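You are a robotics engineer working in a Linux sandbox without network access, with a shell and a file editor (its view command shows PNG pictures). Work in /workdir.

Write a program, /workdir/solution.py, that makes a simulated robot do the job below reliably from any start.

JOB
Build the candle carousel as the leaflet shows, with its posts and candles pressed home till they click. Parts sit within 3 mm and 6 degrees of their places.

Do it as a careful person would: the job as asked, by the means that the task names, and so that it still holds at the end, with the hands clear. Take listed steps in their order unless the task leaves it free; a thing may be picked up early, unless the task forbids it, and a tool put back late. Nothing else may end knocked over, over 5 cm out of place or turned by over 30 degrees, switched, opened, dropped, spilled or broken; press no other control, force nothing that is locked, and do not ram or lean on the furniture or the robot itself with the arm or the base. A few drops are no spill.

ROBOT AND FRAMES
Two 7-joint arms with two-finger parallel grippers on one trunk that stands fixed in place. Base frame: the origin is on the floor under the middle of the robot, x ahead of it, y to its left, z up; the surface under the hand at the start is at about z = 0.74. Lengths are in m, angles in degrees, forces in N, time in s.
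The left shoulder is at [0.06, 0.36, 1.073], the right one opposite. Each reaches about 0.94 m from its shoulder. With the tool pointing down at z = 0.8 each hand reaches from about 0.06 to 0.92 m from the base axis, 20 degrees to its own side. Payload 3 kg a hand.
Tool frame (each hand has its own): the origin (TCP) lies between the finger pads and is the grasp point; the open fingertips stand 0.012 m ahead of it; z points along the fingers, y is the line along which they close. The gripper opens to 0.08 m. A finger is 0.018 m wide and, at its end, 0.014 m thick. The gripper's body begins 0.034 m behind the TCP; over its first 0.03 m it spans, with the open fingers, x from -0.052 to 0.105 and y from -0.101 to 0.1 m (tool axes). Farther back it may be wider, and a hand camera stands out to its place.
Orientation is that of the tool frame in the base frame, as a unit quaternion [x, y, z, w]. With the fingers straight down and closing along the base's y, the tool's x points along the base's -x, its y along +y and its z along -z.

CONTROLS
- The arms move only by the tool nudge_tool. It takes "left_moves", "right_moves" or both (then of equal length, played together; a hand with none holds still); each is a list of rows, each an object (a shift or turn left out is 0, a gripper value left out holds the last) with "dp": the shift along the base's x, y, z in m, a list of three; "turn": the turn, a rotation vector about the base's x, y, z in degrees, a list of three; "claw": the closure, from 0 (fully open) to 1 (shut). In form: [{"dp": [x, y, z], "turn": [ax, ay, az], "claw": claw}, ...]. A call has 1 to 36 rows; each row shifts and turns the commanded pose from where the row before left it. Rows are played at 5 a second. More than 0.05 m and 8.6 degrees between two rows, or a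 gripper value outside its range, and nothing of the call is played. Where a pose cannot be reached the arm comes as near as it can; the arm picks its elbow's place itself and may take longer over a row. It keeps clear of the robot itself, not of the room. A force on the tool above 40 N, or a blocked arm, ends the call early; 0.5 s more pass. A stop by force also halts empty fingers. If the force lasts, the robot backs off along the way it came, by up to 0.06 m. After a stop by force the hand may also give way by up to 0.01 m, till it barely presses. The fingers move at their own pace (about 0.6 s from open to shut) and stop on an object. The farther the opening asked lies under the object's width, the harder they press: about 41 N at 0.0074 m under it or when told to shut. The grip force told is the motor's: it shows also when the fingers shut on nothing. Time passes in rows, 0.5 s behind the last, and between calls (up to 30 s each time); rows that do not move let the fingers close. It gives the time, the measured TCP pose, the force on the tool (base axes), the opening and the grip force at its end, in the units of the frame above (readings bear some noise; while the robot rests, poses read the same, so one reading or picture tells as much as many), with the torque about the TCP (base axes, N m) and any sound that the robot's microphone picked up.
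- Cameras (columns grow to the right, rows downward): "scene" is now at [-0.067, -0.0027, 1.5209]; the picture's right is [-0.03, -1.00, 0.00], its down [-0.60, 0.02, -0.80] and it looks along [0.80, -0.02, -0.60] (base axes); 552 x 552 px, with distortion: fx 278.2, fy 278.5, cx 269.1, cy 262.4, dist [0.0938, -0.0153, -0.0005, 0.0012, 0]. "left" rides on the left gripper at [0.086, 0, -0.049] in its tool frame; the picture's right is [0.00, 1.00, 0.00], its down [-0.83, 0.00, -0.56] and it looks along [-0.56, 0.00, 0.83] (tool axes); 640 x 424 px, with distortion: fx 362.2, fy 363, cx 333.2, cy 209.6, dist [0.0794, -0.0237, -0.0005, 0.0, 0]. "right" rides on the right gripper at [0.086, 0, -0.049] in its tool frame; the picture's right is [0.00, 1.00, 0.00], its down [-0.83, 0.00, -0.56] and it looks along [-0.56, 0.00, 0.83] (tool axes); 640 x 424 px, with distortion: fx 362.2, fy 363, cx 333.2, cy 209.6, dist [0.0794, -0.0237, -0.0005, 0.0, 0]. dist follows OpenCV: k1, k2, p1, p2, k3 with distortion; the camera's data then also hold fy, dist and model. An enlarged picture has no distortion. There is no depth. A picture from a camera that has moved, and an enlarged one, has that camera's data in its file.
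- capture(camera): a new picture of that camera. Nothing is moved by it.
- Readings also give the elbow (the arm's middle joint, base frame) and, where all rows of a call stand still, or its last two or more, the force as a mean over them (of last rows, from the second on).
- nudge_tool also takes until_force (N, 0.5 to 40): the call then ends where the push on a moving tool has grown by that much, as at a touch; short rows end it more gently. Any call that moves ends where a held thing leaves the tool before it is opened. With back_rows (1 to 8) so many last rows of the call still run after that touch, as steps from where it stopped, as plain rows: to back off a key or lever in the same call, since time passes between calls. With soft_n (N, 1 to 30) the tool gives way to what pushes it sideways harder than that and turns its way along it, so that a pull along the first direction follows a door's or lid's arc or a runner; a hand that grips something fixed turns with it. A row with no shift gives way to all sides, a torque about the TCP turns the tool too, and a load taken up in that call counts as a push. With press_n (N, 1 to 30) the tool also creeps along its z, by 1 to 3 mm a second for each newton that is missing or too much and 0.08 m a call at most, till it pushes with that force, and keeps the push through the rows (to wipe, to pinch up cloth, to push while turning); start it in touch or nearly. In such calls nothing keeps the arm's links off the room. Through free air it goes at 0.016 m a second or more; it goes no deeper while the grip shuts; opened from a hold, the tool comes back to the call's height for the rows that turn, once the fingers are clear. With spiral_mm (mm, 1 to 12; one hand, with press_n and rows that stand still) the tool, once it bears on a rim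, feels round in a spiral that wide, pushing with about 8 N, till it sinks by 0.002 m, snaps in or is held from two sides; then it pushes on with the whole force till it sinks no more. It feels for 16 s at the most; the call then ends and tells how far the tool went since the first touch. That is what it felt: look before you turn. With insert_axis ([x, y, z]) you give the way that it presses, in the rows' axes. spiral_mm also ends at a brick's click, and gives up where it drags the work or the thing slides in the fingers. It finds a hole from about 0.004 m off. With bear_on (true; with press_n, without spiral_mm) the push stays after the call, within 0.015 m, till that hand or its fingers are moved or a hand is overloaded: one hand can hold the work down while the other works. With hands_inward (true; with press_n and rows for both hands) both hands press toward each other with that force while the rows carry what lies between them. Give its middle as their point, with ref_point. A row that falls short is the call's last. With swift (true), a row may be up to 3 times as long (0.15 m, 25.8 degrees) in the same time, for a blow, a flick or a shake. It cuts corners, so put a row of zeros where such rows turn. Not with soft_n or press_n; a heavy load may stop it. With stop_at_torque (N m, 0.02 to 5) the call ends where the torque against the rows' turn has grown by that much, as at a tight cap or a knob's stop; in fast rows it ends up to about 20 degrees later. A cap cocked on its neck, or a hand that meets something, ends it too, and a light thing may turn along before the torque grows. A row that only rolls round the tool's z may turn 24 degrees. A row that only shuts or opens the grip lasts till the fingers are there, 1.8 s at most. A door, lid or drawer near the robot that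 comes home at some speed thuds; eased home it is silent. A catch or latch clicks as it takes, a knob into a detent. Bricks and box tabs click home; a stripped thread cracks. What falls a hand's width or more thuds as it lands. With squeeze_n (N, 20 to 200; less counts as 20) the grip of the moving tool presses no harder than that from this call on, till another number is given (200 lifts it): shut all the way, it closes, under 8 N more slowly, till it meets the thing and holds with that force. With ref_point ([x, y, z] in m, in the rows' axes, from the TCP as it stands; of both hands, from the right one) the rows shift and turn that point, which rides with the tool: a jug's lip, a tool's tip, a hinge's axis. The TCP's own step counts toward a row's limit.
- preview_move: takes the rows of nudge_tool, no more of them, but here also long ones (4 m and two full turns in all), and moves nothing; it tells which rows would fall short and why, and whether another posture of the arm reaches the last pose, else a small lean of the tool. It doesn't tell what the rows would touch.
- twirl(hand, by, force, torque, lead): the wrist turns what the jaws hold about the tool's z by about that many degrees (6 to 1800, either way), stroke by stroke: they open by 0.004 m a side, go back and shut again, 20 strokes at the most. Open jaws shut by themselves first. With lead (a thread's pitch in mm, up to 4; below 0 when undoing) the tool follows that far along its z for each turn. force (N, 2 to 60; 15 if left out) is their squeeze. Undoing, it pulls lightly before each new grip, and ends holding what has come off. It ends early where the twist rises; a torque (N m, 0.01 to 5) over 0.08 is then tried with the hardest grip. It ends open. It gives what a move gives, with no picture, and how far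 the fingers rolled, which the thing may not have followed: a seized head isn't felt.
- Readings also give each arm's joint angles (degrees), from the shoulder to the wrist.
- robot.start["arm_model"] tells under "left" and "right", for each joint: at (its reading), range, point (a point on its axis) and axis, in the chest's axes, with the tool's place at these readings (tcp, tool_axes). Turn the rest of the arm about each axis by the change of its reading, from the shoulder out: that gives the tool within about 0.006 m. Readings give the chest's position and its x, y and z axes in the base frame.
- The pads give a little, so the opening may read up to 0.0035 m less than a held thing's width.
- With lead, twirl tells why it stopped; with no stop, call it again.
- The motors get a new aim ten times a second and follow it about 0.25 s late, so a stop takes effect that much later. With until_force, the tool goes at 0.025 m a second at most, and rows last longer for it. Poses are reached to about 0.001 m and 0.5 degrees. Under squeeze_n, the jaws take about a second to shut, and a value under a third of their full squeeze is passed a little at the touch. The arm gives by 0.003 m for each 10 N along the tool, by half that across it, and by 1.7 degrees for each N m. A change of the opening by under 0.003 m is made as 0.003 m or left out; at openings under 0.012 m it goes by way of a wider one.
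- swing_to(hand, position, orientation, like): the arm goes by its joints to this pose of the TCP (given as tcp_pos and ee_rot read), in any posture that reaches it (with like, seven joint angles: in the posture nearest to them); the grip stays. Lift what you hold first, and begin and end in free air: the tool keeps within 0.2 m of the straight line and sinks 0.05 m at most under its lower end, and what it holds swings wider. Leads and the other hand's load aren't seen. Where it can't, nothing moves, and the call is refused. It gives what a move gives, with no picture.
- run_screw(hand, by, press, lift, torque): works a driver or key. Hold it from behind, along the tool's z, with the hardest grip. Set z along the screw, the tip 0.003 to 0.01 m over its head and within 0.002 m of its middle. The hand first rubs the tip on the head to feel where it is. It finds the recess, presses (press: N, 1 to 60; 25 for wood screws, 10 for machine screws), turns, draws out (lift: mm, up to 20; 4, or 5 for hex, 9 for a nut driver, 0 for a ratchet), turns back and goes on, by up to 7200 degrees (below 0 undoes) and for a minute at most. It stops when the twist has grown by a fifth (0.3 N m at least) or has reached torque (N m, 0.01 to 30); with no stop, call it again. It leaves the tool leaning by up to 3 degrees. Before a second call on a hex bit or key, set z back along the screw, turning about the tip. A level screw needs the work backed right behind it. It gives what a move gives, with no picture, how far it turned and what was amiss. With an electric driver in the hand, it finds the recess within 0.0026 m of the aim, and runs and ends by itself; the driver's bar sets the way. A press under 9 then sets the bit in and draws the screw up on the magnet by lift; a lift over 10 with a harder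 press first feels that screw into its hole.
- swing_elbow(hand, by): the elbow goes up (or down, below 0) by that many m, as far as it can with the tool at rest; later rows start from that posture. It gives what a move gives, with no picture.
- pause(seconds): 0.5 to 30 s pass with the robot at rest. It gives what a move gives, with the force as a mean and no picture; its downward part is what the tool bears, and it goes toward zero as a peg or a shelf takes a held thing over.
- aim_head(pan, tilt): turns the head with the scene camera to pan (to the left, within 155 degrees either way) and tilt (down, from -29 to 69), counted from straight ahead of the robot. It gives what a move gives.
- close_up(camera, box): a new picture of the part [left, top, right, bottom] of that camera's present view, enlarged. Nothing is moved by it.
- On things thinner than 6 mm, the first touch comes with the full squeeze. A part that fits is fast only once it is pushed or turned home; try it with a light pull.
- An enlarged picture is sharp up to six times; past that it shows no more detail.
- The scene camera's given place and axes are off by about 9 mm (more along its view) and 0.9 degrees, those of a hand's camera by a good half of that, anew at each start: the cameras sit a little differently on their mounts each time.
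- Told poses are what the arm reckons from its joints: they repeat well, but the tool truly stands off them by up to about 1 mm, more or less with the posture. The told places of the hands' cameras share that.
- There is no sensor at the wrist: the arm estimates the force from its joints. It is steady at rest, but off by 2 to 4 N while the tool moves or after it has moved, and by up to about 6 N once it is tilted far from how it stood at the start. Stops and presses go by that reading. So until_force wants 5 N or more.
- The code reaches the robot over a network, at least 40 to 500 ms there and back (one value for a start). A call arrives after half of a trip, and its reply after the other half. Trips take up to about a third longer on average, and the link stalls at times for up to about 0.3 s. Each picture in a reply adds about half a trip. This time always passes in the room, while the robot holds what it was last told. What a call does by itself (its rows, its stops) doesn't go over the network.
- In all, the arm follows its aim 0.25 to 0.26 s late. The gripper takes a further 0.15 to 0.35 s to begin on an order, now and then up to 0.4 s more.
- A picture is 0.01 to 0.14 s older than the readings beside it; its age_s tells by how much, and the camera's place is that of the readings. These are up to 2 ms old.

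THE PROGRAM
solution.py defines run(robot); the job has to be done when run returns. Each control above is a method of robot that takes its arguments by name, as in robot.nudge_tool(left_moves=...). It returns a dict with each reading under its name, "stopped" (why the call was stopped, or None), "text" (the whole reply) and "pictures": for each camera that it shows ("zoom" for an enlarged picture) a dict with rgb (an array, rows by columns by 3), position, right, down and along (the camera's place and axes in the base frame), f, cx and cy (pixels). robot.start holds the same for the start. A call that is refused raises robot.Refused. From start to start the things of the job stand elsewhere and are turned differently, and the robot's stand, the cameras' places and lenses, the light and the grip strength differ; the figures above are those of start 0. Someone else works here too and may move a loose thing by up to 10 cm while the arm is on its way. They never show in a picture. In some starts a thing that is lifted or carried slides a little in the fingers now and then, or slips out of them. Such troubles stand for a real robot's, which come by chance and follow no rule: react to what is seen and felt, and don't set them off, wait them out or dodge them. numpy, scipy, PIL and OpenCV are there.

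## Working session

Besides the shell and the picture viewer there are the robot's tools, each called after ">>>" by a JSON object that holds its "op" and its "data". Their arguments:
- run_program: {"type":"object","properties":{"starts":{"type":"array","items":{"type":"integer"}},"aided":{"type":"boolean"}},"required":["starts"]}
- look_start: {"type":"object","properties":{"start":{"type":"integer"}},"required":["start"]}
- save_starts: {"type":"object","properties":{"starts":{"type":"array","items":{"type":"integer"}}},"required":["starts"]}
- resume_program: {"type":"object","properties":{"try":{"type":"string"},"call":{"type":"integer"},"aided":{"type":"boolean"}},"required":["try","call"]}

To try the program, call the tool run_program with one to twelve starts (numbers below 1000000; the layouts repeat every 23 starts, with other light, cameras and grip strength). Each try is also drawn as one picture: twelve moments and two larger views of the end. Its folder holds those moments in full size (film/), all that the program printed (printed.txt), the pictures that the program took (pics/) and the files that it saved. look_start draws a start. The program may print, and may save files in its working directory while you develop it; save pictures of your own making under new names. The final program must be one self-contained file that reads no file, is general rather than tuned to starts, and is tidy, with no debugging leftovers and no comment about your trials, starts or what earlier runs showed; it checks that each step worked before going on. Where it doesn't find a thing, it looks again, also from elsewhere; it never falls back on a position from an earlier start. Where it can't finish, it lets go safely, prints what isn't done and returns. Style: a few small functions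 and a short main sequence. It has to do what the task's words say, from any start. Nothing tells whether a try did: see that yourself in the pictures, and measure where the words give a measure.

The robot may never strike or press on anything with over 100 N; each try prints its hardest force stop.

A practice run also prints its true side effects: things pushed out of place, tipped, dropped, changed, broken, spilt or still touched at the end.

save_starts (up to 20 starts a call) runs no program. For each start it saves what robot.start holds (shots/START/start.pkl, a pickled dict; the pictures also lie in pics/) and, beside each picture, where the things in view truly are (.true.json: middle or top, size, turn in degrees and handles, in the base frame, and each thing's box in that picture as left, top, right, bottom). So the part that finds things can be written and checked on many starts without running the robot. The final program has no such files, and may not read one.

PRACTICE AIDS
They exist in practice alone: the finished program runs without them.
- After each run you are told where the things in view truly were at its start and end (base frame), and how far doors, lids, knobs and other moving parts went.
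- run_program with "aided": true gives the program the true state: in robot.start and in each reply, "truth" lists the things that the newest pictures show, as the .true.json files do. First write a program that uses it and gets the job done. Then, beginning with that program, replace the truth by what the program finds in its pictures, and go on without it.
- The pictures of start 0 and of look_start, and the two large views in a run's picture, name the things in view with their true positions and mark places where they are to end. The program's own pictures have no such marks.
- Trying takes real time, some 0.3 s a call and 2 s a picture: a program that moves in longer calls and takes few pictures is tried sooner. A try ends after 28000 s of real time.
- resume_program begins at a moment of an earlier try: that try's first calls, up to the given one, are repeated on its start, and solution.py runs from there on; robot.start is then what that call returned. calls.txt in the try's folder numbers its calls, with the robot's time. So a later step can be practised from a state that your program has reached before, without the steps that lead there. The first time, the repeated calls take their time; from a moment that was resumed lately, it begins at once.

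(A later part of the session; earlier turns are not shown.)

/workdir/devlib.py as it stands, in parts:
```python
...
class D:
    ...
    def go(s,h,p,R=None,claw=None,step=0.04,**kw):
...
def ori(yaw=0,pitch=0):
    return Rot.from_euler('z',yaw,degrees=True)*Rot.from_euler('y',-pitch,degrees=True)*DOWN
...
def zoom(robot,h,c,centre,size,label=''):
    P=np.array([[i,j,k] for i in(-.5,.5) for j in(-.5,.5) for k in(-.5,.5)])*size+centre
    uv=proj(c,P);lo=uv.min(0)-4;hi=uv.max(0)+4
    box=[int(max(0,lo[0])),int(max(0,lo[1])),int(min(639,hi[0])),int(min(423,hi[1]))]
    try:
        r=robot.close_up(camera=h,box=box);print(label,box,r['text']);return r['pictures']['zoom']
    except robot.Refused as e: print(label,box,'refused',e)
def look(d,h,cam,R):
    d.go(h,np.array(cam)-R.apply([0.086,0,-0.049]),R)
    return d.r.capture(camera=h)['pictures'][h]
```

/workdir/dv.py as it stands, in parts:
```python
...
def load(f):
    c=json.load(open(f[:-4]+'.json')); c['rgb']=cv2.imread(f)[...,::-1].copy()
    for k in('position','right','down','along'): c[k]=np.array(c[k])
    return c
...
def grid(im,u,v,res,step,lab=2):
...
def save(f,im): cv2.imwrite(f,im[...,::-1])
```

View /tmp/m.png

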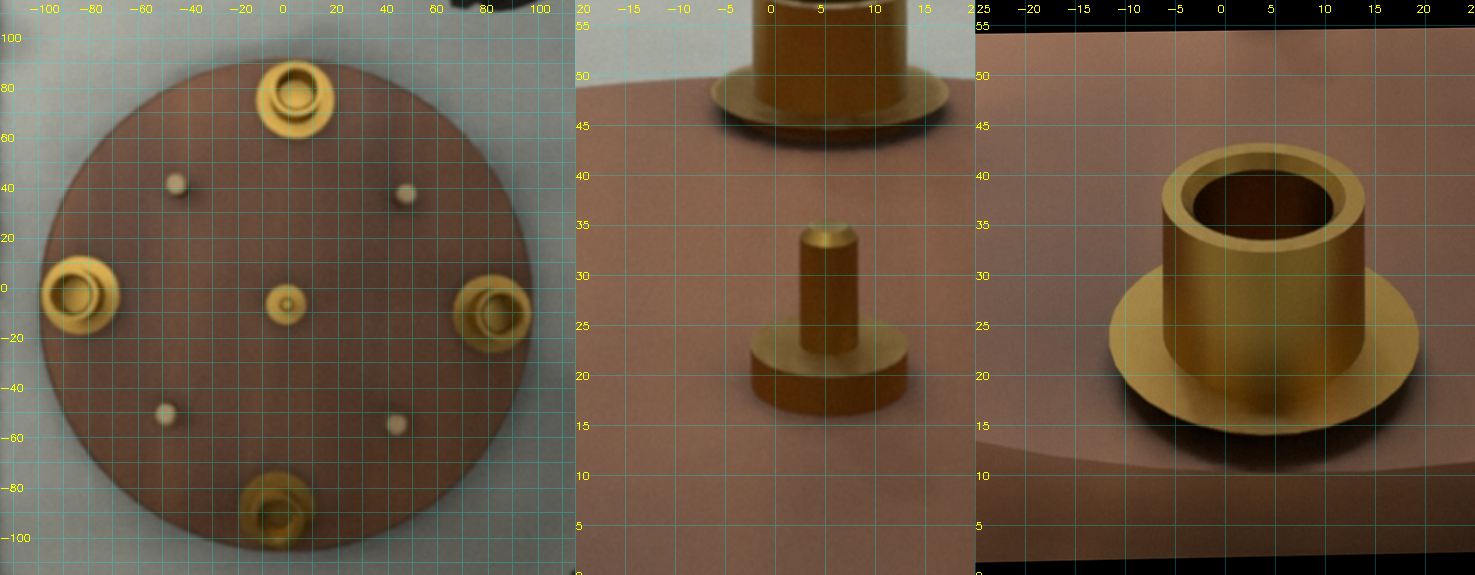

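```bash
cd /workdir; python3 - <<'E'
import pickle,numpy as np
from scipy.spatial.transform import Rotation as Rot
np.set_printoptions(precision=4,suppress=True,linewidth=150)
for s in range(12):
    st=pickle.load(open(f'shots/{s}/start.pkl','rb'))
    for h in('left','right'):
        c=st['pictures'][h];R=Rot.from_quat(st[h+'_ee_rot']).inv()
        print(s,h[0],R.apply(c['position']-np.array(st[h+'_tcp_pos'])),R.apply(c['along']),c['f'],c['cx'],c['cy'],c['dist'][:2],st[h+'_tcp_pos'])
print(st['arm_model']['left']); print(st.keys())
E
cat > vis.py <<'E'
import cv2
import numpy as np
from scipy.spatial.transform import Rotation as Rot

MM = 0.001


def frame(position=(0, 0, 0), rotation=None):
    T = np.eye(4)
    T[:3, 3] = position
    if rotation is not None:
        T[:3, :3] = rotation
    return T


def turn(axis, degrees):
    return Rot.from_euler(axis, degrees, degrees=True).as_matrix()


def place(T, points):
    return np.asarray(points, float) @ T[:3, :3].T + T[:3, 3]


def nudged(T, step):
    """T shifted by step[:3] and turned about its own origin by step[3:] (outer axes)."""
    return frame(T[:3, 3] + step[:3], Rot.from_rotvec(step[3:]).as_matrix() @ T[:3, :3])


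inv = np.linalg.inv


class Shape:
    def __init__(self, lathes, rings=(), lines=()):
        cones, circles = [], [tuple(r) for r in rings]
        for x, y, profile in lathes:
            circles += [(x, y, r, z) for r, z, *flag in profile if r > 0 and not flag]
            cones += [(x, y, a[0], a[1], b[0], b[1]) for a, b in zip(profile, profile[1:]) if b[1] > a[1]]
        self.cones = np.array(cones, float) * MM
        self.rings = np.array(circles, float) * MM
        self.lines = np.array(lines, float).reshape(-1, 2, 3) * MM
        self.ring_n = np.clip(np.round(self.rings[:, 2] * 3000), 10, 140).astype(int)
        self.cone_n = np.clip(np.round((self.cones[:, 5] - self.cones[:, 3]) * 400), 1, 30).astype(int)
        self.line_n = np.clip(np.round(np.linalg.norm(self.lines[:, 1] - self.lines[:, 0], axis=1) * 400), 1, 30).astype(int)

    def edges(self, eye):
        """Points and directions of rims, outlines and straight edges as seen from eye."""
        def spread(rows, counts):
            index = np.repeat(np.arange(len(rows)), counts)
            share = (np.arange(len(index)) - np.repeat(np.cumsum(counts) - counts, counts) + 0.5) / counts[index]
            return rows[index], share
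        rings, share = spread(self.rings, self.ring_n)
        x, y, r, z = rings.T
        c, s = np.cos(2 * np.pi * share), np.sin(2 * np.pi * share)
        points, along = [np.c_[x + r * c, y + r * s, z]], [np.c_[-s, c, 0 * c]]
        cones, share = spread(self.cones, self.cone_n)
        x, y, r0, z0, r1, z1 = cones.T
        slope = (r1 - r0) / (z1 - z0)
        ratio = (r0 + slope * (eye[2] - z0)) / np.hypot(eye[0] - x, eye[1] - y)
        real = [np.ones(len(points[0]), bool)]
        for side in (-1, 1):
            angle = np.arctan2(eye[1] - y, eye[0] - x) + side * np.arccos(np.clip(ratio, -1, 1))
            r, c, s = r0 + share * (r1 - r0), np.cos(angle), np.sin(angle)
            points.append(np.c_[x + r * c, y + r * s, z0 + share * (z1 - z0)])
            along.append(np.c_[slope * c, slope * s, 1 + 0 * c])
            real.append(abs(ratio) < 1)
        lines, share = spread(self.lines, self.line_n)
        points.append(lines[:, 0] + share[:, None] * (lines[:, 1] - lines[:, 0]))
        along.append(lines[:, 1] - lines[:, 0])
        real.append(np.ones(len(lines), bool))
        along = np.vstack(along)
        return np.vstack(points), along / np.linalg.norm(along, axis=1)[:, None], np.concatenate(real)

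    def hides(self, points, eye, grow=-0.00012):
        """Which of the points lie behind this shape as seen from eye."""
        x, y, r0, z0, r1, z1 = self.cones.T
        ray = eye - points
        ray[:, 2] += 1e-9
        px, py, pz = (points[:, i, None] for i in range(3))
        dx, dy, dz = (ray[:, i, None] for i in range(3))
        ta, tb = (z0 - grow - pz) / dz, (z1 + grow - pz) / dz
        lo, hi = np.maximum(np.minimum(ta, tb), 0), np.minimum(np.maximum(ta, tb), 1)
        slope = (r1 - r0) / (z1 - z0)
        r, dr = r0 + grow + slope * (pz - z0), slope * dz
        a = dx * dx + dy * dy - dr * dr
        b = (px - x) * dx + (py - y) * dy - r * dr
        c = (px - x) ** 2 + (py - y) ** 2 - r * r
        least = np.min([(a * t + 2 * b) * t + c for t in (lo, hi, np.clip(-b / (a + 1e-15), lo, hi))], axis=0)
        return ((hi > lo) & (least < 0)).any(axis=1)


class View:
    def __init__(self, picture, mount=np.eye(4)):
        axes = np.c_[picture["right"], picture["down"], picture["along"]]
        self.told = frame(picture["position"], Rot.from_matrix(axes).as_matrix())
        self.pose = self.told @ mount
        self.lens = picture["f"], picture.get("fy", picture["f"]), picture["cx"], picture["cy"]
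        self.dist = picture.get("dist", [0] * 5)
        self.rgb = picture["rgb"]
        self.image = cv2.GaussianBlur(np.sqrt(self.rgb.astype(np.float32) + 8) * 16, (0, 0), 0.7)

    def pixels(self, points, pose=None):
        p = place(inv(self.pose if pose is None else pose), points)
        depth = np.maximum(p[..., 2], 1e-3)
        x, y = np.clip(p[..., 0] / depth, -1.5, 1.5), np.clip(p[..., 1] / depth, -1.5, 1.5)
        k1, k2, p1, p2, k3 = self.dist
        q = x * x + y * y
        gain = 1 + q * (k1 + q * (k2 + q * k3))
        fx, fy, cx, cy = self.lens
        return np.stack([cx + fx * (x * gain + 2 * p1 * x * y + p2 * (q + 2 * x * x)),
                         cy + fy * (y * gain + p1 * (q + 2 * y * y) + 2 * p2 * x * y)], -1)

    def inside(self, uv, margin=3):
        return (uv > margin).all(-1) & (uv < np.array(self.rgb.shape[1::-1]) - 1 - margin).all(-1)

    def outline(self, shape, T, others=()):
        eye = self.pose[:3, 3]
        local_eye = place(inv(T), eye)
        points, along, keep = shape.edges(local_eye)
        world = place(T, points)
        uv = self.pixels(world)
        keep &= self.inside(uv) & ~shape.hides(points, local_eye)
        for other, pose in others:
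            keep &= ~other.hides(place(inv(pose), world), place(inv(pose), eye), 0.001)
        tangent = self.pixels(place(T, points + 1e-4 * along)) - uv
        normal = tangent[:, ::-1] * [1, -1] / (np.linalg.norm(tangent, axis=1)[:, None] + 1e-12)
        return keep, points[keep], uv[keep], normal[keep]

    def steps(self, uv, normal, reach):
        """Offset and strength of the clearest colour step near each point, along its normal."""
        t = np.arange(-reach - 1, reach + 1.01, 0.5)
        line = uv[:, None] + t[:, None] * normal[:, None]
        side = normal[:, None, ::-1] * [1, -1]
        profile = sum(cv2.remap(self.image, (line + k * side).astype(np.float32), None, cv2.INTER_CUBIC,
                                borderMode=cv2.BORDER_REPLICATE) for k in (-1, 0, 1)) / 3
        slope = np.linalg.norm(profile[:, 2:] - profile[:, :-2], axis=2)
        a, b, c, t = slope[:, :-2], slope[:, 1:-1], slope[:, 2:], t[2:-2]
        merit = ((b >= a) & (b > c)) * np.minimum(b, 10 + b / 10) * np.exp(-(t / reach) ** 2)
        rows, best = np.arange(len(uv)), merit.argmax(1)
        a, b, c = a[rows, best], b[rows, best], c[rows, best]
        found = merit[rows, best] > 0
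        return t[best] + found * 0.25 * (a - c) / np.minimum(a - 2 * b + c, -1e-6), b * found
E
cat > devfit.py <<'E'
from vis import *
from dv import load,save,glob
np.set_printoptions(precision=3,suppress=True,linewidth=160)
def gfit(model,p0,sig,views,reaches,verbose=True,eps=None):
    """model(p)-> (mounts per view, list of (shape,T) per view)"""
    p=np.array(p0,float);sig=np.array(sig,float)
    for reach in reaches:
        mounts,objs=model(p);rows=[]
        for vi,v in enumerate(views):
            v.pose=v.told@mounts[vi]
            for oi,(s,T) in enumerate(objs[vi]):
                keep,pts,uv,n=v.outline(s,T,[o for k,o in enumerate(objs[vi]) if k!=oi])
                if len(uv)<3: continue
                rr=reach*(1+0.5*(v.lens[0]>600))
                off,st=v.steps(uv,n,rr)
                w=np.clip((st-2)/8,0,1)/(1+(off/(rr/3))**2)
                rows.append((vi,oi,keep,uv,n,off,w,s))
        J=[]
        for k in range(len(p)):
            q=p.copy();q[k]+=sig[k]*1e-3
            m2,o2=model(q);col=[]
            for vi,oi,keep,uv,n,off,w,s0 in rows:
                v=views[vi];s,T=o2[vi][oi];P=v.told@m2[vi]
                s.ring_n,s.cone_n,s.line_n=s0.ring_n,s0.cone_n,s0.line_n
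                pts=s.edges(place(inv(T),P[:3,3]))[0][keep]
                col.append(((v.pixels(place(T,pts),P)-uv)*n).sum(1)*1e3)
            J.append(np.concatenate(col))
        J=np.array(J).T;off=np.concatenate([r[5] for r in rows]);w=np.concatenate([r[6] for r in rows])
        w=w/(reach/2)**2
        H=J.T@(J*w[:,None])+np.eye(len(p))
        p=p+sig*np.linalg.solve(H,J.T@(w*off)-(p-p0)/sig)
    if verbose: print('med|off|',[round(float(np.median(abs(r[5]))),2) for r in rows])
    return p,sig*np.sqrt(np.diag(inv(H)))
def draw(v,objs,scale=2,crop=True):
    im=cv2.resize(v.rgb,None,fx=scale,fy=scale,interpolation=cv2.INTER_CUBIC);all=[]
    for oi,(s,T) in enumerate(objs):
        keep,pts,uv,n=v.outline(s,T,[o for k,o in enumerate(objs) if k!=oi]);all.append(uv)
        for u in (uv+.5)*scale-.5: cv2.circle(im,tuple(np.round(u*16).astype(int)),12,(0,255,255),-1,cv2.LINE_AA,4)
    if crop:
        a=np.vstack(all);lo=np.maximum(a.min(0)-8,0)*scale;hi=(a.max(0)+8)*scale
        im=im[int(lo[1]):int(hi[1]),int(lo[0]):int(hi[0])]
    return im[::-1,::-1]
def tile(ims,W=1600):
    rows=[[]];w=0
    for i in ims:
        if w+i.shape[1]>W and rows[-1]: rows.append([]);w=0
        rows[-1].append(i);w+=i.shape[1]
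    W=max(sum(i.shape[1] for i in r) for r in rows)
    M=np.zeros((sum(max(i.shape[0] for i in r) for r in rows),W,3),np.uint8);y=0
    for r in rows:
        x=0
        for i in r: M[y:y+i.shape[0],x:x+i.shape[1]]=i;x+=i.shape[1]
        y+=max(i.shape[0] for i in r)
    return M
def around(r,angles): return [(r*np.cos(np.radians(a)),r*np.sin(np.radians(a))) for a in angles]
E
cat > cal1.py <<'E'
from devfit import *
views=[View(load(f)) for f in sorted(glob.glob('runs/005_start0/pics/0[23]*left.png'))]
views+=[View(load('runs/004_start0/pics/'+f)) for f in ('012_left.png','013_zoom.png','014_zoom.png','015_zoom.png')]
D=dict(R1=100,H=18,zr=12,Rc=84,Rd=66,cupr=10.2,cuph=36,dishr=16,dishz=22,rim=8.3,dr=4,dh=30,pr=3,ph=34,colr=8,colh=22)
def base(d):
    L=[(0,0,[(100+3,2,0),(106,d['zr']-5,0),(106,d['zr'],0),(d['R1'],d['H'])]),(0,0,[(d['colr'],d['H']),(d['colr'],d['colh']),(d['pr'],d['colh']),(d['pr'],d['ph']-1,0),(d['pr']-1,d['ph'],0)])]
    L+=[(x,y,[(d['dishr']-1,d['dishz']-1,0),(d['dishr'],d['dishz']),(d['cupr'],d['dishz'],0),(d['cupr'],d['cuph'])]) for x,y in around(d['Rc'],(0,90,180,270))]
    L+=[(x,y,[(d['dr'],d['H']),(d['dr'],d['dh']-1.2),(d['dr']-1.2,d['dh'],0)]) for x,y in around(d['Rd'],(45,135,225,315))]
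    return Shape(L)
def model(p,dims=True):
    M=nudged(np.eye(4),p[:6]);T=frame(p[6:9],turn('z',p[9]))
    s=base(dict(zip(D,p[10:])) if len(p)>10 else D)
    return [M]*len(views),[[(s,T)]]*len(views)
p0=np.r_[np.zeros(6),.657,.024,.74,-2];sig=[.005]*3+[.01]*3+[.002,.002,.001,2]
if __name__=='__main__':
  p,e=gfit(model,p0,sig,views,[14,14,14,10,10,7,7,5,5,3,3]);print(p[:9]*1e3,p[9])
  p,e=gfit(model,np.r_[p,list(D.values())],sig+[1.5]*len(D),views,[3,3,3,2,2,2,2,2]);print(p[:9]*1e3,p[9]);print({k:round(float(x),2) for k,x in zip(D,p[10:])})
  m,o=model(p);np.save('p_cal.npy',p)
  save('/tmp/m.png',tile([draw(views[i],o[i],s) for i,s in((0,2),(5,2),(9,1),(10,1))]))
E
time python3 cal1.py
```

```text
0 l [ 0.086   0.0014 -0.0484] [-0.5595 -0.0018  0.8288] 362.2 333.2 209.6 [ 0.0794 -0.0237] [0.4647, 0.2828, 1.0674]
0 r [ 0.0857  0.0001 -0.0477] [-0.5602 -0.0008  0.8284] 362.2 333.2 209.6 [ 0.0794 -0.0237] [0.5229, -0.1888, 1.0465]
1 l [ 0.0848 -0.001  -0.0482] [-0.5615 -0.0016  0.8275] 362.2 333.2 209.6 [ 0.0794 -0.0237] [0.5717, 0.2536, 1.0256]
1 r [ 0.0862 -0.0003 -0.0477] [-0.5605 -0.0024  0.8281] 362.2 333.2 209.6 [ 0.0794 -0.0237] [0.6125, -0.2531, 1.0262]
2 l [ 0.0867 -0.0014 -0.0483] [-0.5632 -0.0004  0.8263] 362.2 333.2 209.6 [ 0.0794 -0.0237] [0.4762, 0.2091, 1.0878]
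2 r [ 0.0862 -0.     -0.0478] [-0.5626 -0.0017  0.8267] 362.2 333.2 209.6 [ 0.0794 -0.0237] [0.5488, -0.17, 1.0303]
3 l [ 0.0871 -0.0005 -0.0483] [-0.5627 -0.0003  0.8267] 362.2 333.2 209.6 [ 0.0794 -0.0237] [0.5212, 0.1785, 1.1039]
3 r [ 0.0861  0.0002 -0.0477] [-0.5634 -0.0006  0.8262] 362.2 333.2 209.6 [ 0.0794 -0.0237] [0.5101, -0.2402, 1.047]
4 l [ 0.0861  0.0009 -0.0484] [-0.562  -0.0006  0.8271] 362.2 333.2 209.6 [ 0.0794 -0.0237] [0.4337, 0.3614, 1.1093]
4 r [ 0.0857 -0.0001 -0.0476] [-0.5629 -0.0012  0.8266] 362.2 333.2 209.6 [ 0.0794 -0.0237] [0.479, -0.0771, 1.0241]
5 l [ 0.0869 -0.001  -0.0481] [-0.5619 -0.0013  0.8272] 362.2 333.2 209.6 [ 0.0794 -0.0237] [0.4802, 0.2922, 1.0176]
5 r [ 0.0861  0.0003 -0.0475] [-0.562  -0.0017  0.8271] 362.2 333.2 209.6 [ 0.0794 -0.0237] [0.5846, -0.1237, 1.0031]
6 l [ 0.0879 -0.0001 -0.0484] [-0.5632  0.0007  0.8263] 362.2 333.2 209.6 [ 0.0794 -0.0237] [0.6405, 0.2486, 1.0419]
6 r [ 0.0861  0.0007 -0.0476] [-0.5628 -0.0003  0.8266] 362.2 333.2 209.6 [ 0.0794 -0.0237] [0.669, -0.1688, 1.0322]
7 l [ 0.0858  0.0015 -0.0482] [-0.562  -0.0002  0.8272] 362.2 333.2 209.6 [ 0.0794 -0.0237] [0.5461, 0.2288, 1.0418]
7 r [ 0.0857  0.     -0.0469] [-0.5618 -0.0007  0.8272] 362.2 333.2 209.6 [ 0.0794 -0.0237] [0.6025, -0.2763, 1.014]
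8 l [ 0.0869  0.0013 -0.0485] [-0.5616 -0.0008  0.8274] 362.2 333.2 209.6 [ 0.0794 -0.0237] [0.4756, 0.325, 1.0989]
8 r [ 0.0856 -0.0001 -0.048 ] [-0.5619 -0.0002  0.8272] 362.2 333.2 209.6 [ 0.0794 -0.0237] [0.6276, -0.1589, 1.0543]
9 l [ 0.0847  0.0001 -0.0485] [-0.5616  0.0015  0.8274] 362.2 333.2 209.6 [ 0.0794 -0.0237] [0.5284, 0.3714, 1.0838]
9 r [ 0.0857 -0.0002 -0.0478] [-0.5623  0.001   0.8269] 362.2 333.2 209.6 [ 0.0794 -0.0237] [0.5037, -0.1378, 1.0945]
10 l [ 0.0879 -0.0004 -0.0482] [-0.5629 -0.0003  0.8266] 362.2 333.2 209.6 [ 0.0794 -0.0237] [0.4871, 0.3018, 1.037]
10 r [ 0.0861  0.0003 -0.0473] [-0.5621  0.0001  0.827 ] 362.2 333.2 209.6 [ 0.0794 -0.0237] [0.5751, -0.1509, 1.0524]
11 l [ 0.0872 -0.0003 -0.0481] [-0.5623  0.0013  0.8269] 362.2 333.2 209.6 [ 0.0794 -0.0237] [0.5406, 0.2908, 1.1033]
11 r [ 0.0862  0.0002 -0.0478] [-0.5624  0.0001  0.8269] 362.2 333.2 209.6 [ 0.0794 -0.0237] [0.58, -0.1733, 1.031]
{'at': [3.14, -12.1, 4.74, 127.33, 1.15, 64.64, 7.28], 'range': [[-164.0, 164.0], [-99.0, 99.0], [-164.0, 164.0], [6.0, 174.0], [-164.0, 164.0], [-33.0, 179.0], [-209.0, 119.0]], 'point': [[0.06, 0.36, 0.0], [0.06, 0.36, 0.0], [-0.0061, 0.3636, 0.309], [0.0738, 0.3524, 0.3262], [0.4529, 0.3023, 0.2369], [0.4529, 0.3023, 0.2369], [0.5404, 0.291, 0.1301]], 'axis': [[0.0, 0.0, -1.0], [0.0547, 0.9985, 0.0], [0.2093, -0.0115, -0.9778], [0.1352, 0.9907, 0.0173], [-0.897, 0.1149, 0.4268], [0.1267, 0.9919, -0.0008], [-0.0015, 0.001, 1.0]], 'slides': [False, False, False, False, False, False, False], 'tcp': [0.5405, 0.2909, 0.0301], 'tool_axes': [[-1.0, -0.0001, -0.0015], [-0.0001, 1.0, -0.001], [0.0015, -0.001, -1.0]]}
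dict_keys(['stopped', 'text', 't', 'left_tcp_pos', 'left_ee_rot', 'left_contact_force', 'left_moment', 'left_gripper_width', 'left_grasp_force', 'left_joint angles', 'left_elbow', 'right_tcp_pos', 'right_ee_rot', 'right_contact_force', 'right_moment', 'right_gripper_width', 'right_grasp_force', 'right_joint angles', 'right_elbow', 'chest position', 'chest axes', 'head pan, tilt', 'pictures', 'arm_model'])
med|off| [0.5, 0.67, 0.73, 0.53, 0.68, 0.65, 0.74, 0.88, 0.89, 1.54, 2.27]
[  3.414   0.463   1.239  -2.481   9.577  -1.107 656.678  24.795 741.728] -2.4466571144652853
med|off| [0.34, 0.4, 0.42, 0.29, 0.51, 0.47, 0.56, 0.7, 0.52, 0.4, 0.35]
[  3.875   0.427   1.155  -3.099   7.913  -0.318 656.725  24.796 742.162] -2.5106663963638947
{'R1': 100.45, 'H': 18.45, 'zr': 10.16, 'Rc': 83.75, 'Rd': 64.42, 'cupr': 10.27, 'cuph': 35.01, 'dishr': 15.73, 'dishz': 21.31, 'rim': 8.3, 'dr': 3.78, 'dh': 31.64, 'pr': 2.83, 'ph': 34.07, 'colr': 7.81, 'colh': 22.41}
real	0m2.380s
user	0m3.150s
sys	0m0.152s
```

View /tmp/m.png

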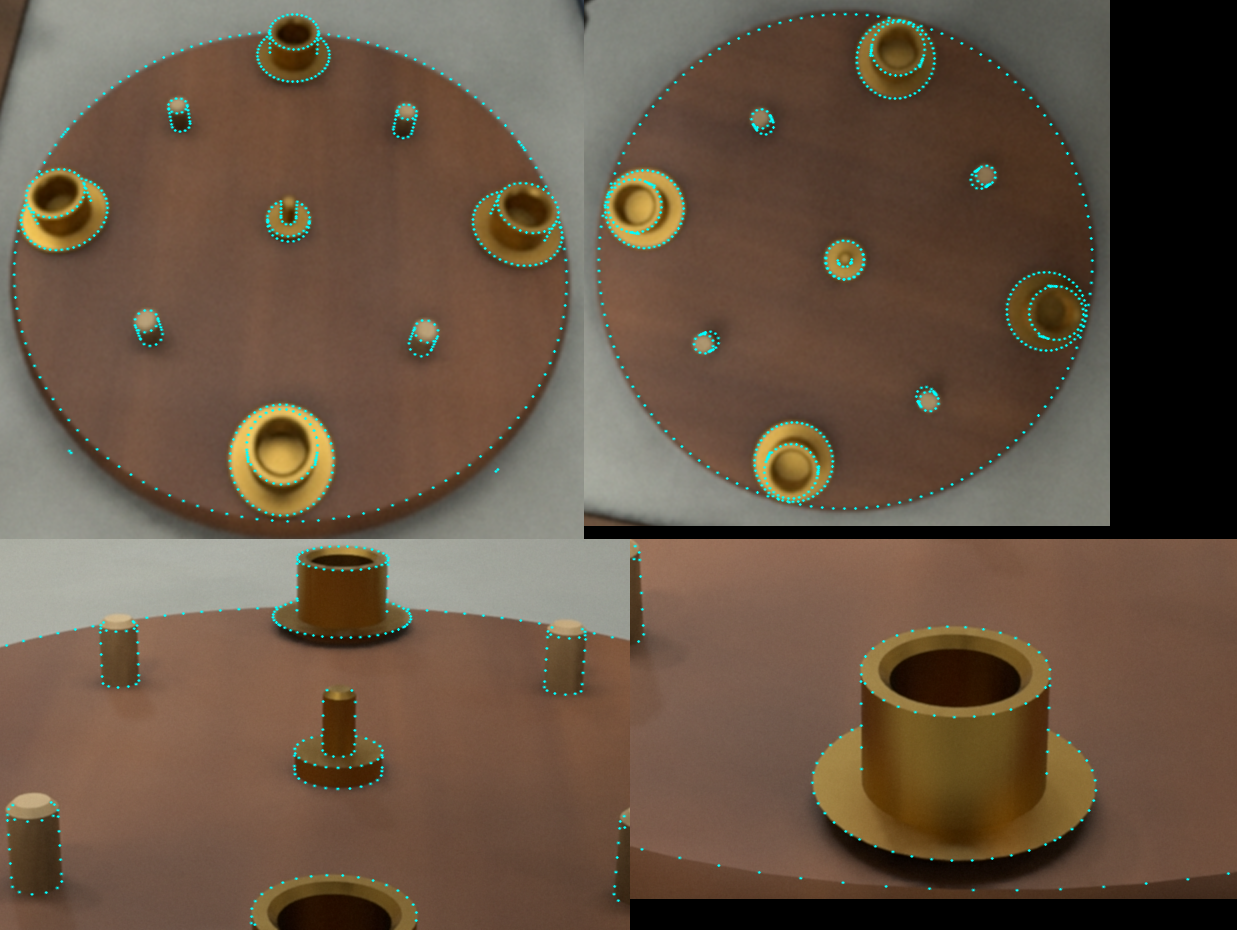

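```bash
cd /workdir; cat devlib.py > solution.py; cat >> solution.py <<'E'
def run(robot):
    d=D(robot)
    T=robot.start['truth'];log=[]
    def th(n,k=-1): return [(np.array(t['centre']),np.array(t['size'])) for t in T if n in t['name']][k]
    def shot(h,cam,R,items):
        c=look(d,h,cam,R);log.append((h,'view',{k:v for k,v in d.last.items() if k!='pictures'},c))
        for n,cs in items:
            z=zoom(robot,h,c,*cs,n)
            log.append((h,n,None,z))
    def aim(h,P,yaw,pitch,dist,items):
        R=ori(yaw,pitch);shot(h,np.array(P)-R.apply([-0.56,0,0.83])*dist,R,items)
    d.go('right',[0.45,-0.4,1.05])
    sp=th('spindle');po=th('post')
    shot('left',[0.36,0.26,0.90],ori(0,35),[('spindle',sp),('spindle',(sp[0]+[0,0,.055],[.02,.02,.05])),('spindle',(sp[0]-[0,0,.06],[.02,.02,.04]))])
    d.go('left',[0.5,0.3,1.0],ori())
    aim('left',[0.65,0.3,0.76],0,0,0.30,[(n,th(n)) for n in('cross','turntable','snowman','fir','spindle')])
    aim('left',[0.65,0.3,0.76],-90,0,0.30,[(n,th(n)) for n in('cross','turntable','snowman','fir','spindle')])
    shot('left',[0.66,0.33,0.93],ori(0,15),[('post',th('post',1)),('post',(th('post',1)[0]+[0,0,.045],[.02,.02,.04])),('post',(th('post',1)[0]-[0,0,.045],[.02,.02,.04]))])
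    shot('left',[0.70,0.33,0.99],ori(0,0),[('post',th('post',1))])
    d.go('left',[0.45,0.35,1.05],ori())
    B=np.array([0.657,0.024,0.79])
    for yaw,pitch,dist in ((0,0,0.25),(60,0,0.25),(120,-10,0.25),(180,-10,0.25),(90,-34,0.27),(0,20,0.22)):
        aim('right',B,yaw,pitch,dist,[('base',th('base'))])
    aim('right',[0.565,-0.23,0.79],0,25,0.19,[('candle',th('candle',1))])
    aim('right',[0.565,-0.23,0.79],0,0,0.19,[('candle',th('candle',1))])
    w=th('wheel')
    aim('right',w[0],0,20,0.24,[('wheel',w),('wheel',(w[0],[.03,.03,.05]))])
    aim('right',w[0],0,-30,0.26,[('wheel',w)])
    aim('right',w[0],-60,0,0.26,[('wheel',w),('wheel',(w[0],[.03,.03,.05]))])
    pickle.dump(log,open('log.pkl','wb'))
E
```

```text
(no output)
```

>>> {"op": "run_program", "data": {"starts": [0], "aided": true}}

```text
start 0: the program ran to its end; ended at 50 s after 65 calls; force stops 0; side effects: none; picture: runs/006_start0/film.png
truly, at the start (base frame, m): carousel base middle [0.657, 0.024, 0.758], turned 178.0 degrees; carousel turntable middle [0.665, 0.208, 0.761], turned -90.0 degrees; wooden snowman middle [0.565, 0.39, 0.773], turned -90.0 degrees; wooden fir middle [0.755, 0.207, 0.773], turned 174.0 degrees; wooden fir middle [0.599, 0.311, 0.773], turned 51.0 degrees; top cross middle [0.69, 0.35, 0.758], turned -90.0 degrees; brass spindle middle [0.578, 0.192, 0.821], turned -90.0 degrees; vane wheel middle [0.763, -0.315, 0.769], turned 12.0 degrees; turned post middle [0.815, 0.38, 0.804], turned -90.0 degrees; turned post middle [0.815, 0.32, 0.804], turned -90.0 degrees; turned post middle [0.815, 0.26, 0.804], turned -90.0 degrees; turned post middle [0.815, 0.2, 0.804], turned -90.0 degrees; slim candle middle [0.565, -0.17,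 0.781], turned -90.0 degrees; slim candle middle [0.565, -0.23, 0.781], turned -90.0 degrees; slim candle middle [0.565, -0.29, 0.781], turned -90.0 degrees; slim candle middle [0.565, -0.35, 0.781], turned -90.0 degrees
truly, at the end (base frame, m): carousel base middle [0.657, 0.024, 0.758], turned 178.0 degrees; carousel turntable middle [0.665, 0.208, 0.761], turned -90.0 degrees; wooden snowman middle [0.565, 0.39, 0.773], turned -90.0 degrees; wooden fir middle [0.755, 0.207, 0.773], turned 174.0 degrees; wooden fir middle [0.599, 0.311, 0.773], turned 51.0 degrees; top cross middle [0.69, 0.35, 0.758], turned -90.0 degrees; brass spindle middle [0.578, 0.192, 0.821], turned -90.0 degrees; vane wheel middle [0.763, -0.315, 0.769], turned 12.0 degrees; turned post middle [0.815, 0.38, 0.804], turned -90.0 degrees; turned post middle [0.815, 0.32, 0.804], turned -90.0 degrees; turned post middle [0.815, 0.26, 0.804], turned -90.0 degrees; turned post middle [0.815, 0.2, 0.804], turned -90.0 degrees; slim candle middle [0.565, -0.17, 0.781], turned -90.0 degrees; slim candle middle [0.565, -0.23, 0.781], turned -90.0 degrees; slim candle middle [0.565, -0.29, 0.781], turned -90.0 degrees; slim candle middle [0.565, -0.35, 0.781], turned -90.0 degrees
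spindle [184, 104, 252, 348] 1.76 times; it has an f, cx and cy of its own
spindle [177, 255, 243, 358] 4.18 times; it has an f, cx and cy of its own
spindle [206, 96, 256, 171] 5.71 times; it has an f, cx and cy of its own
cross [318, 179, 476, 306] 3.35 times; it has an f, cx and cy of its own
turntable [138, 163, 288, 282] 3.57 times; it has an f, cx and cy of its own
snowman [434, 79, 514, 152] 5.87 times; it has an f, cx and cy of its own
fir [325, 125, 374, 201] 5.60 times; it has an f, cx and cy of its own
spindle [18, 102, 203, 271] 2.54 times; it has an f, cx and cy of its own
cross [299, 64, 490, 229] 2.60 times; it has an f, cx and cy of its own
turntable [292, 239, 407, 338] 4.32 times; it has an f, cx and cy of its own
snowman [155, 74, 235, 147] 5.87 times; it has an f, cx and cy of its own
fir [235, 173, 292, 249] 5.58 times; it has an f, cx and cy of its own
spindle [206, 281, 275, 423] 3.07 times; it has an f, cx and cy of its own
post [278, 135, 337, 340] 2.08 times; it has an f, cx and cy of its own
post [278, 246, 336, 354] 3.98 times; it has an f, cx and cy of its own
post [293, 130, 336, 205] 5.67 times; it has an f, cx and cy of its own
post [279, 137, 335, 283] 2.91 times; it has an f, cx and cy of its own
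base [130, 17, 535, 306] 1.49 times; it has an f, cx and cy of its own
base [101, 0, 526, 334] 1.29 times; it has an f, cx and cy of its own
base [134, 0, 554, 357] 1.21 times; it has an f, cx and cy of its own
base [145, 28, 518, 323] 1.46 times; it has an f, cx and cy of its own
base [173, 41, 494, 363] 1.33 times; it has an f, cx and cy of its own
base [45, 0, 623, 273] 1.15 times; it has an f, cx and cy of its own
candle [315, 136, 353, 268] 3.22 times; it has an f, cx and cy of its own
candle [314, 155, 353, 257] 4.15 times; it has an f, cx and cy of its own
wheel [91, 48, 575, 305] 1.36 times; it has an f, cx and cy of its own
wheel [304, 163, 363, 260] 4.37 times; it has an f, cx and cy of its own
wheel [160, 43, 510, 360] 1.35 times; it has an f, cx and cy of its own
wheel [143, 0, 553, 354] 1.22 times; it has an f, cx and cy of its own
wheel [297, 163, 367, 258] 4.46 times; it has an f, cx and cy of its own
```

```bash
cd /workdir; cat > cal2.py <<'E'
from devfit import *
import pickle,cal1
from dv import grid
log=pickle.load(open('runs/006_start0/log.pkl','rb'))
pc=np.load('p_cal.npy')
ML=nudged(np.eye(4),pc[:6])
cal1.D.update(zip(cal1.D,pc[10:]))
def rect(v,O,u,w,res):
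    d=np.array(O)-v.pose[:3,3];d[2]=0;d/=np.linalg.norm(d)
    us=np.arange(u[0],u[1],res);vs=np.arange(w[1],w[0],-res)
    P=np.array(O)+us[None,:,None]*np.array([d[1],-d[0],0])+vs[:,None,None]*np.array([0,0,1])
    uv=v.pixels(P).astype(np.float32)
    return grid(cv2.remap(v.rgb,uv,None,cv2.INTER_CUBIC),u,w,res,.005,1)
if __name__=='__main__':
    for h,n,r,c in log:
        if r:
            R=Rot.from_quat(r[h+'_ee_rot']).inv();print(h[0],R.apply(c['position']-np.array(r[h+'_tcp_pos']))*1e3,end=';')
    bi=[i for i,l in enumerate(log) if l[1]=='base']
    views=[View(log[i-1][3]) for i in bi]
    cal1.views=views
    p,e=gfit(cal1.model,np.r_[np.zeros(6),pc[6:10]],cal1.sig,views,[14,14,14,10,10,7,7,5,5,3,3]);print(p[:9]*1e3,p[9])
    MR=nudged(np.eye(4),p[:6]);np.save('MR.npy',MR)
    print([(i,l[1]) for i,l in enumerate(log) if l[1]!='view'])
    P='runs/004_start0/pics/'
    z=.746
    a=[rect(View(load(P+'004_zoom.png'),ML),[.565,.39,z],(-.018,.018),(-.008,.062),.000125),
    rect(View(load(P+'005_zoom.png'),ML),[.599,.311,z],(-.018,.018),(-.008,.062),.000125),
    rect(View(load(P+'023_zoom.png'),MR),[.763,-.315,z],(-.018,.018),(-.008,.062),.000125),
    rect(View(load(P+'007_zoom.png'),ML),[.665,.208,z],(-.018,.018),(-.008,.062),.000125),
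    rect(View(load(P+'006_zoom.png'),ML),[.69,.35,z],(-.018,.018),(-.008,.062),.000125),
    rect(View(load(P+'010_zoom.png'),ML),[.815,.26,z],(-.018,.018),(-.008,.122),.00018),
    rect(View(log[1][3],ML),[.578,.192,z],(-.018,.018),(-.008,.155),.000225),
    rect(View(log[2][3],ML),[.578,.192,z],(-.018,.018),(.09,.16),.000125),
    rect(View([l for l in log if l[1]=='candle'][0][3],MR),[.565,-.23,z],(-.018,.018),(-.008,.082),.000125),
    rect(View(log[19][3],ML),[.815,.32,z],(-.018,.018),(-.008,.04),.000125),
    rect(View(log[18][3],ML),[.815,.32,z],(-.018,.018),(.09,.125),.000125)]
    save('/tmp/m.png',tile(a,1600))
E
python3 cal2.py
```

```text
l [ 86.171   1.394 -48.666];l [ 85.89    1.753 -48.239];l [ 87.501   0.04  -47.899];l [ 86.361   1.636 -48.29 ];l [ 85.994   1.533 -47.56 ];r [ 85.295   0.211 -47.231];r [ 85.701  -0.117 -47.448];r [ 85.943  -0.381 -47.268];r [ 86.287   0.109 -47.312];r [ 85.456  -0.565 -47.865];r [ 86.451   0.123 -47.813];r [ 86.549  -0.066 -47.311];r [ 85.805   0.31  -47.473];r [ 86.264   0.091 -47.54 ];r [ 85.311   0.119 -47.916];r [ 86.379  -0.338 -47.257];med|off| [0.21, 0.26, 0.23, 0.23, 0.34, 0.41]
[  1.479  -1.441  10.771  12.974 -12.349   3.556 657.     24.178 741.157] -2.6821423772209725
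[(1, 'spindle'), (2, 'spindle'), (3, 'spindle'), (5, 'cross'), (6, 'turntable'), (7, 'snowman'), (8, 'fir'), (9, 'spindle'), (11, 'cross'), (12, 'turntable'), (13, 'snowman'), (14, 'fir'), (15, 'spindle'), (17, 'post'), (18, 'post'), (19, 'post'), (21, 'post'), (23, 'base'), (25, 'base'), (27, 'base'), (29, 'base'), (31, 'base'), (33, 'base'), (35, 'candle'), (37, 'candle'), (39, 'wheel'), (40, 'wheel'), (42, 'wheel'), (44, 'wheel'), (45, 'wheel')]
```

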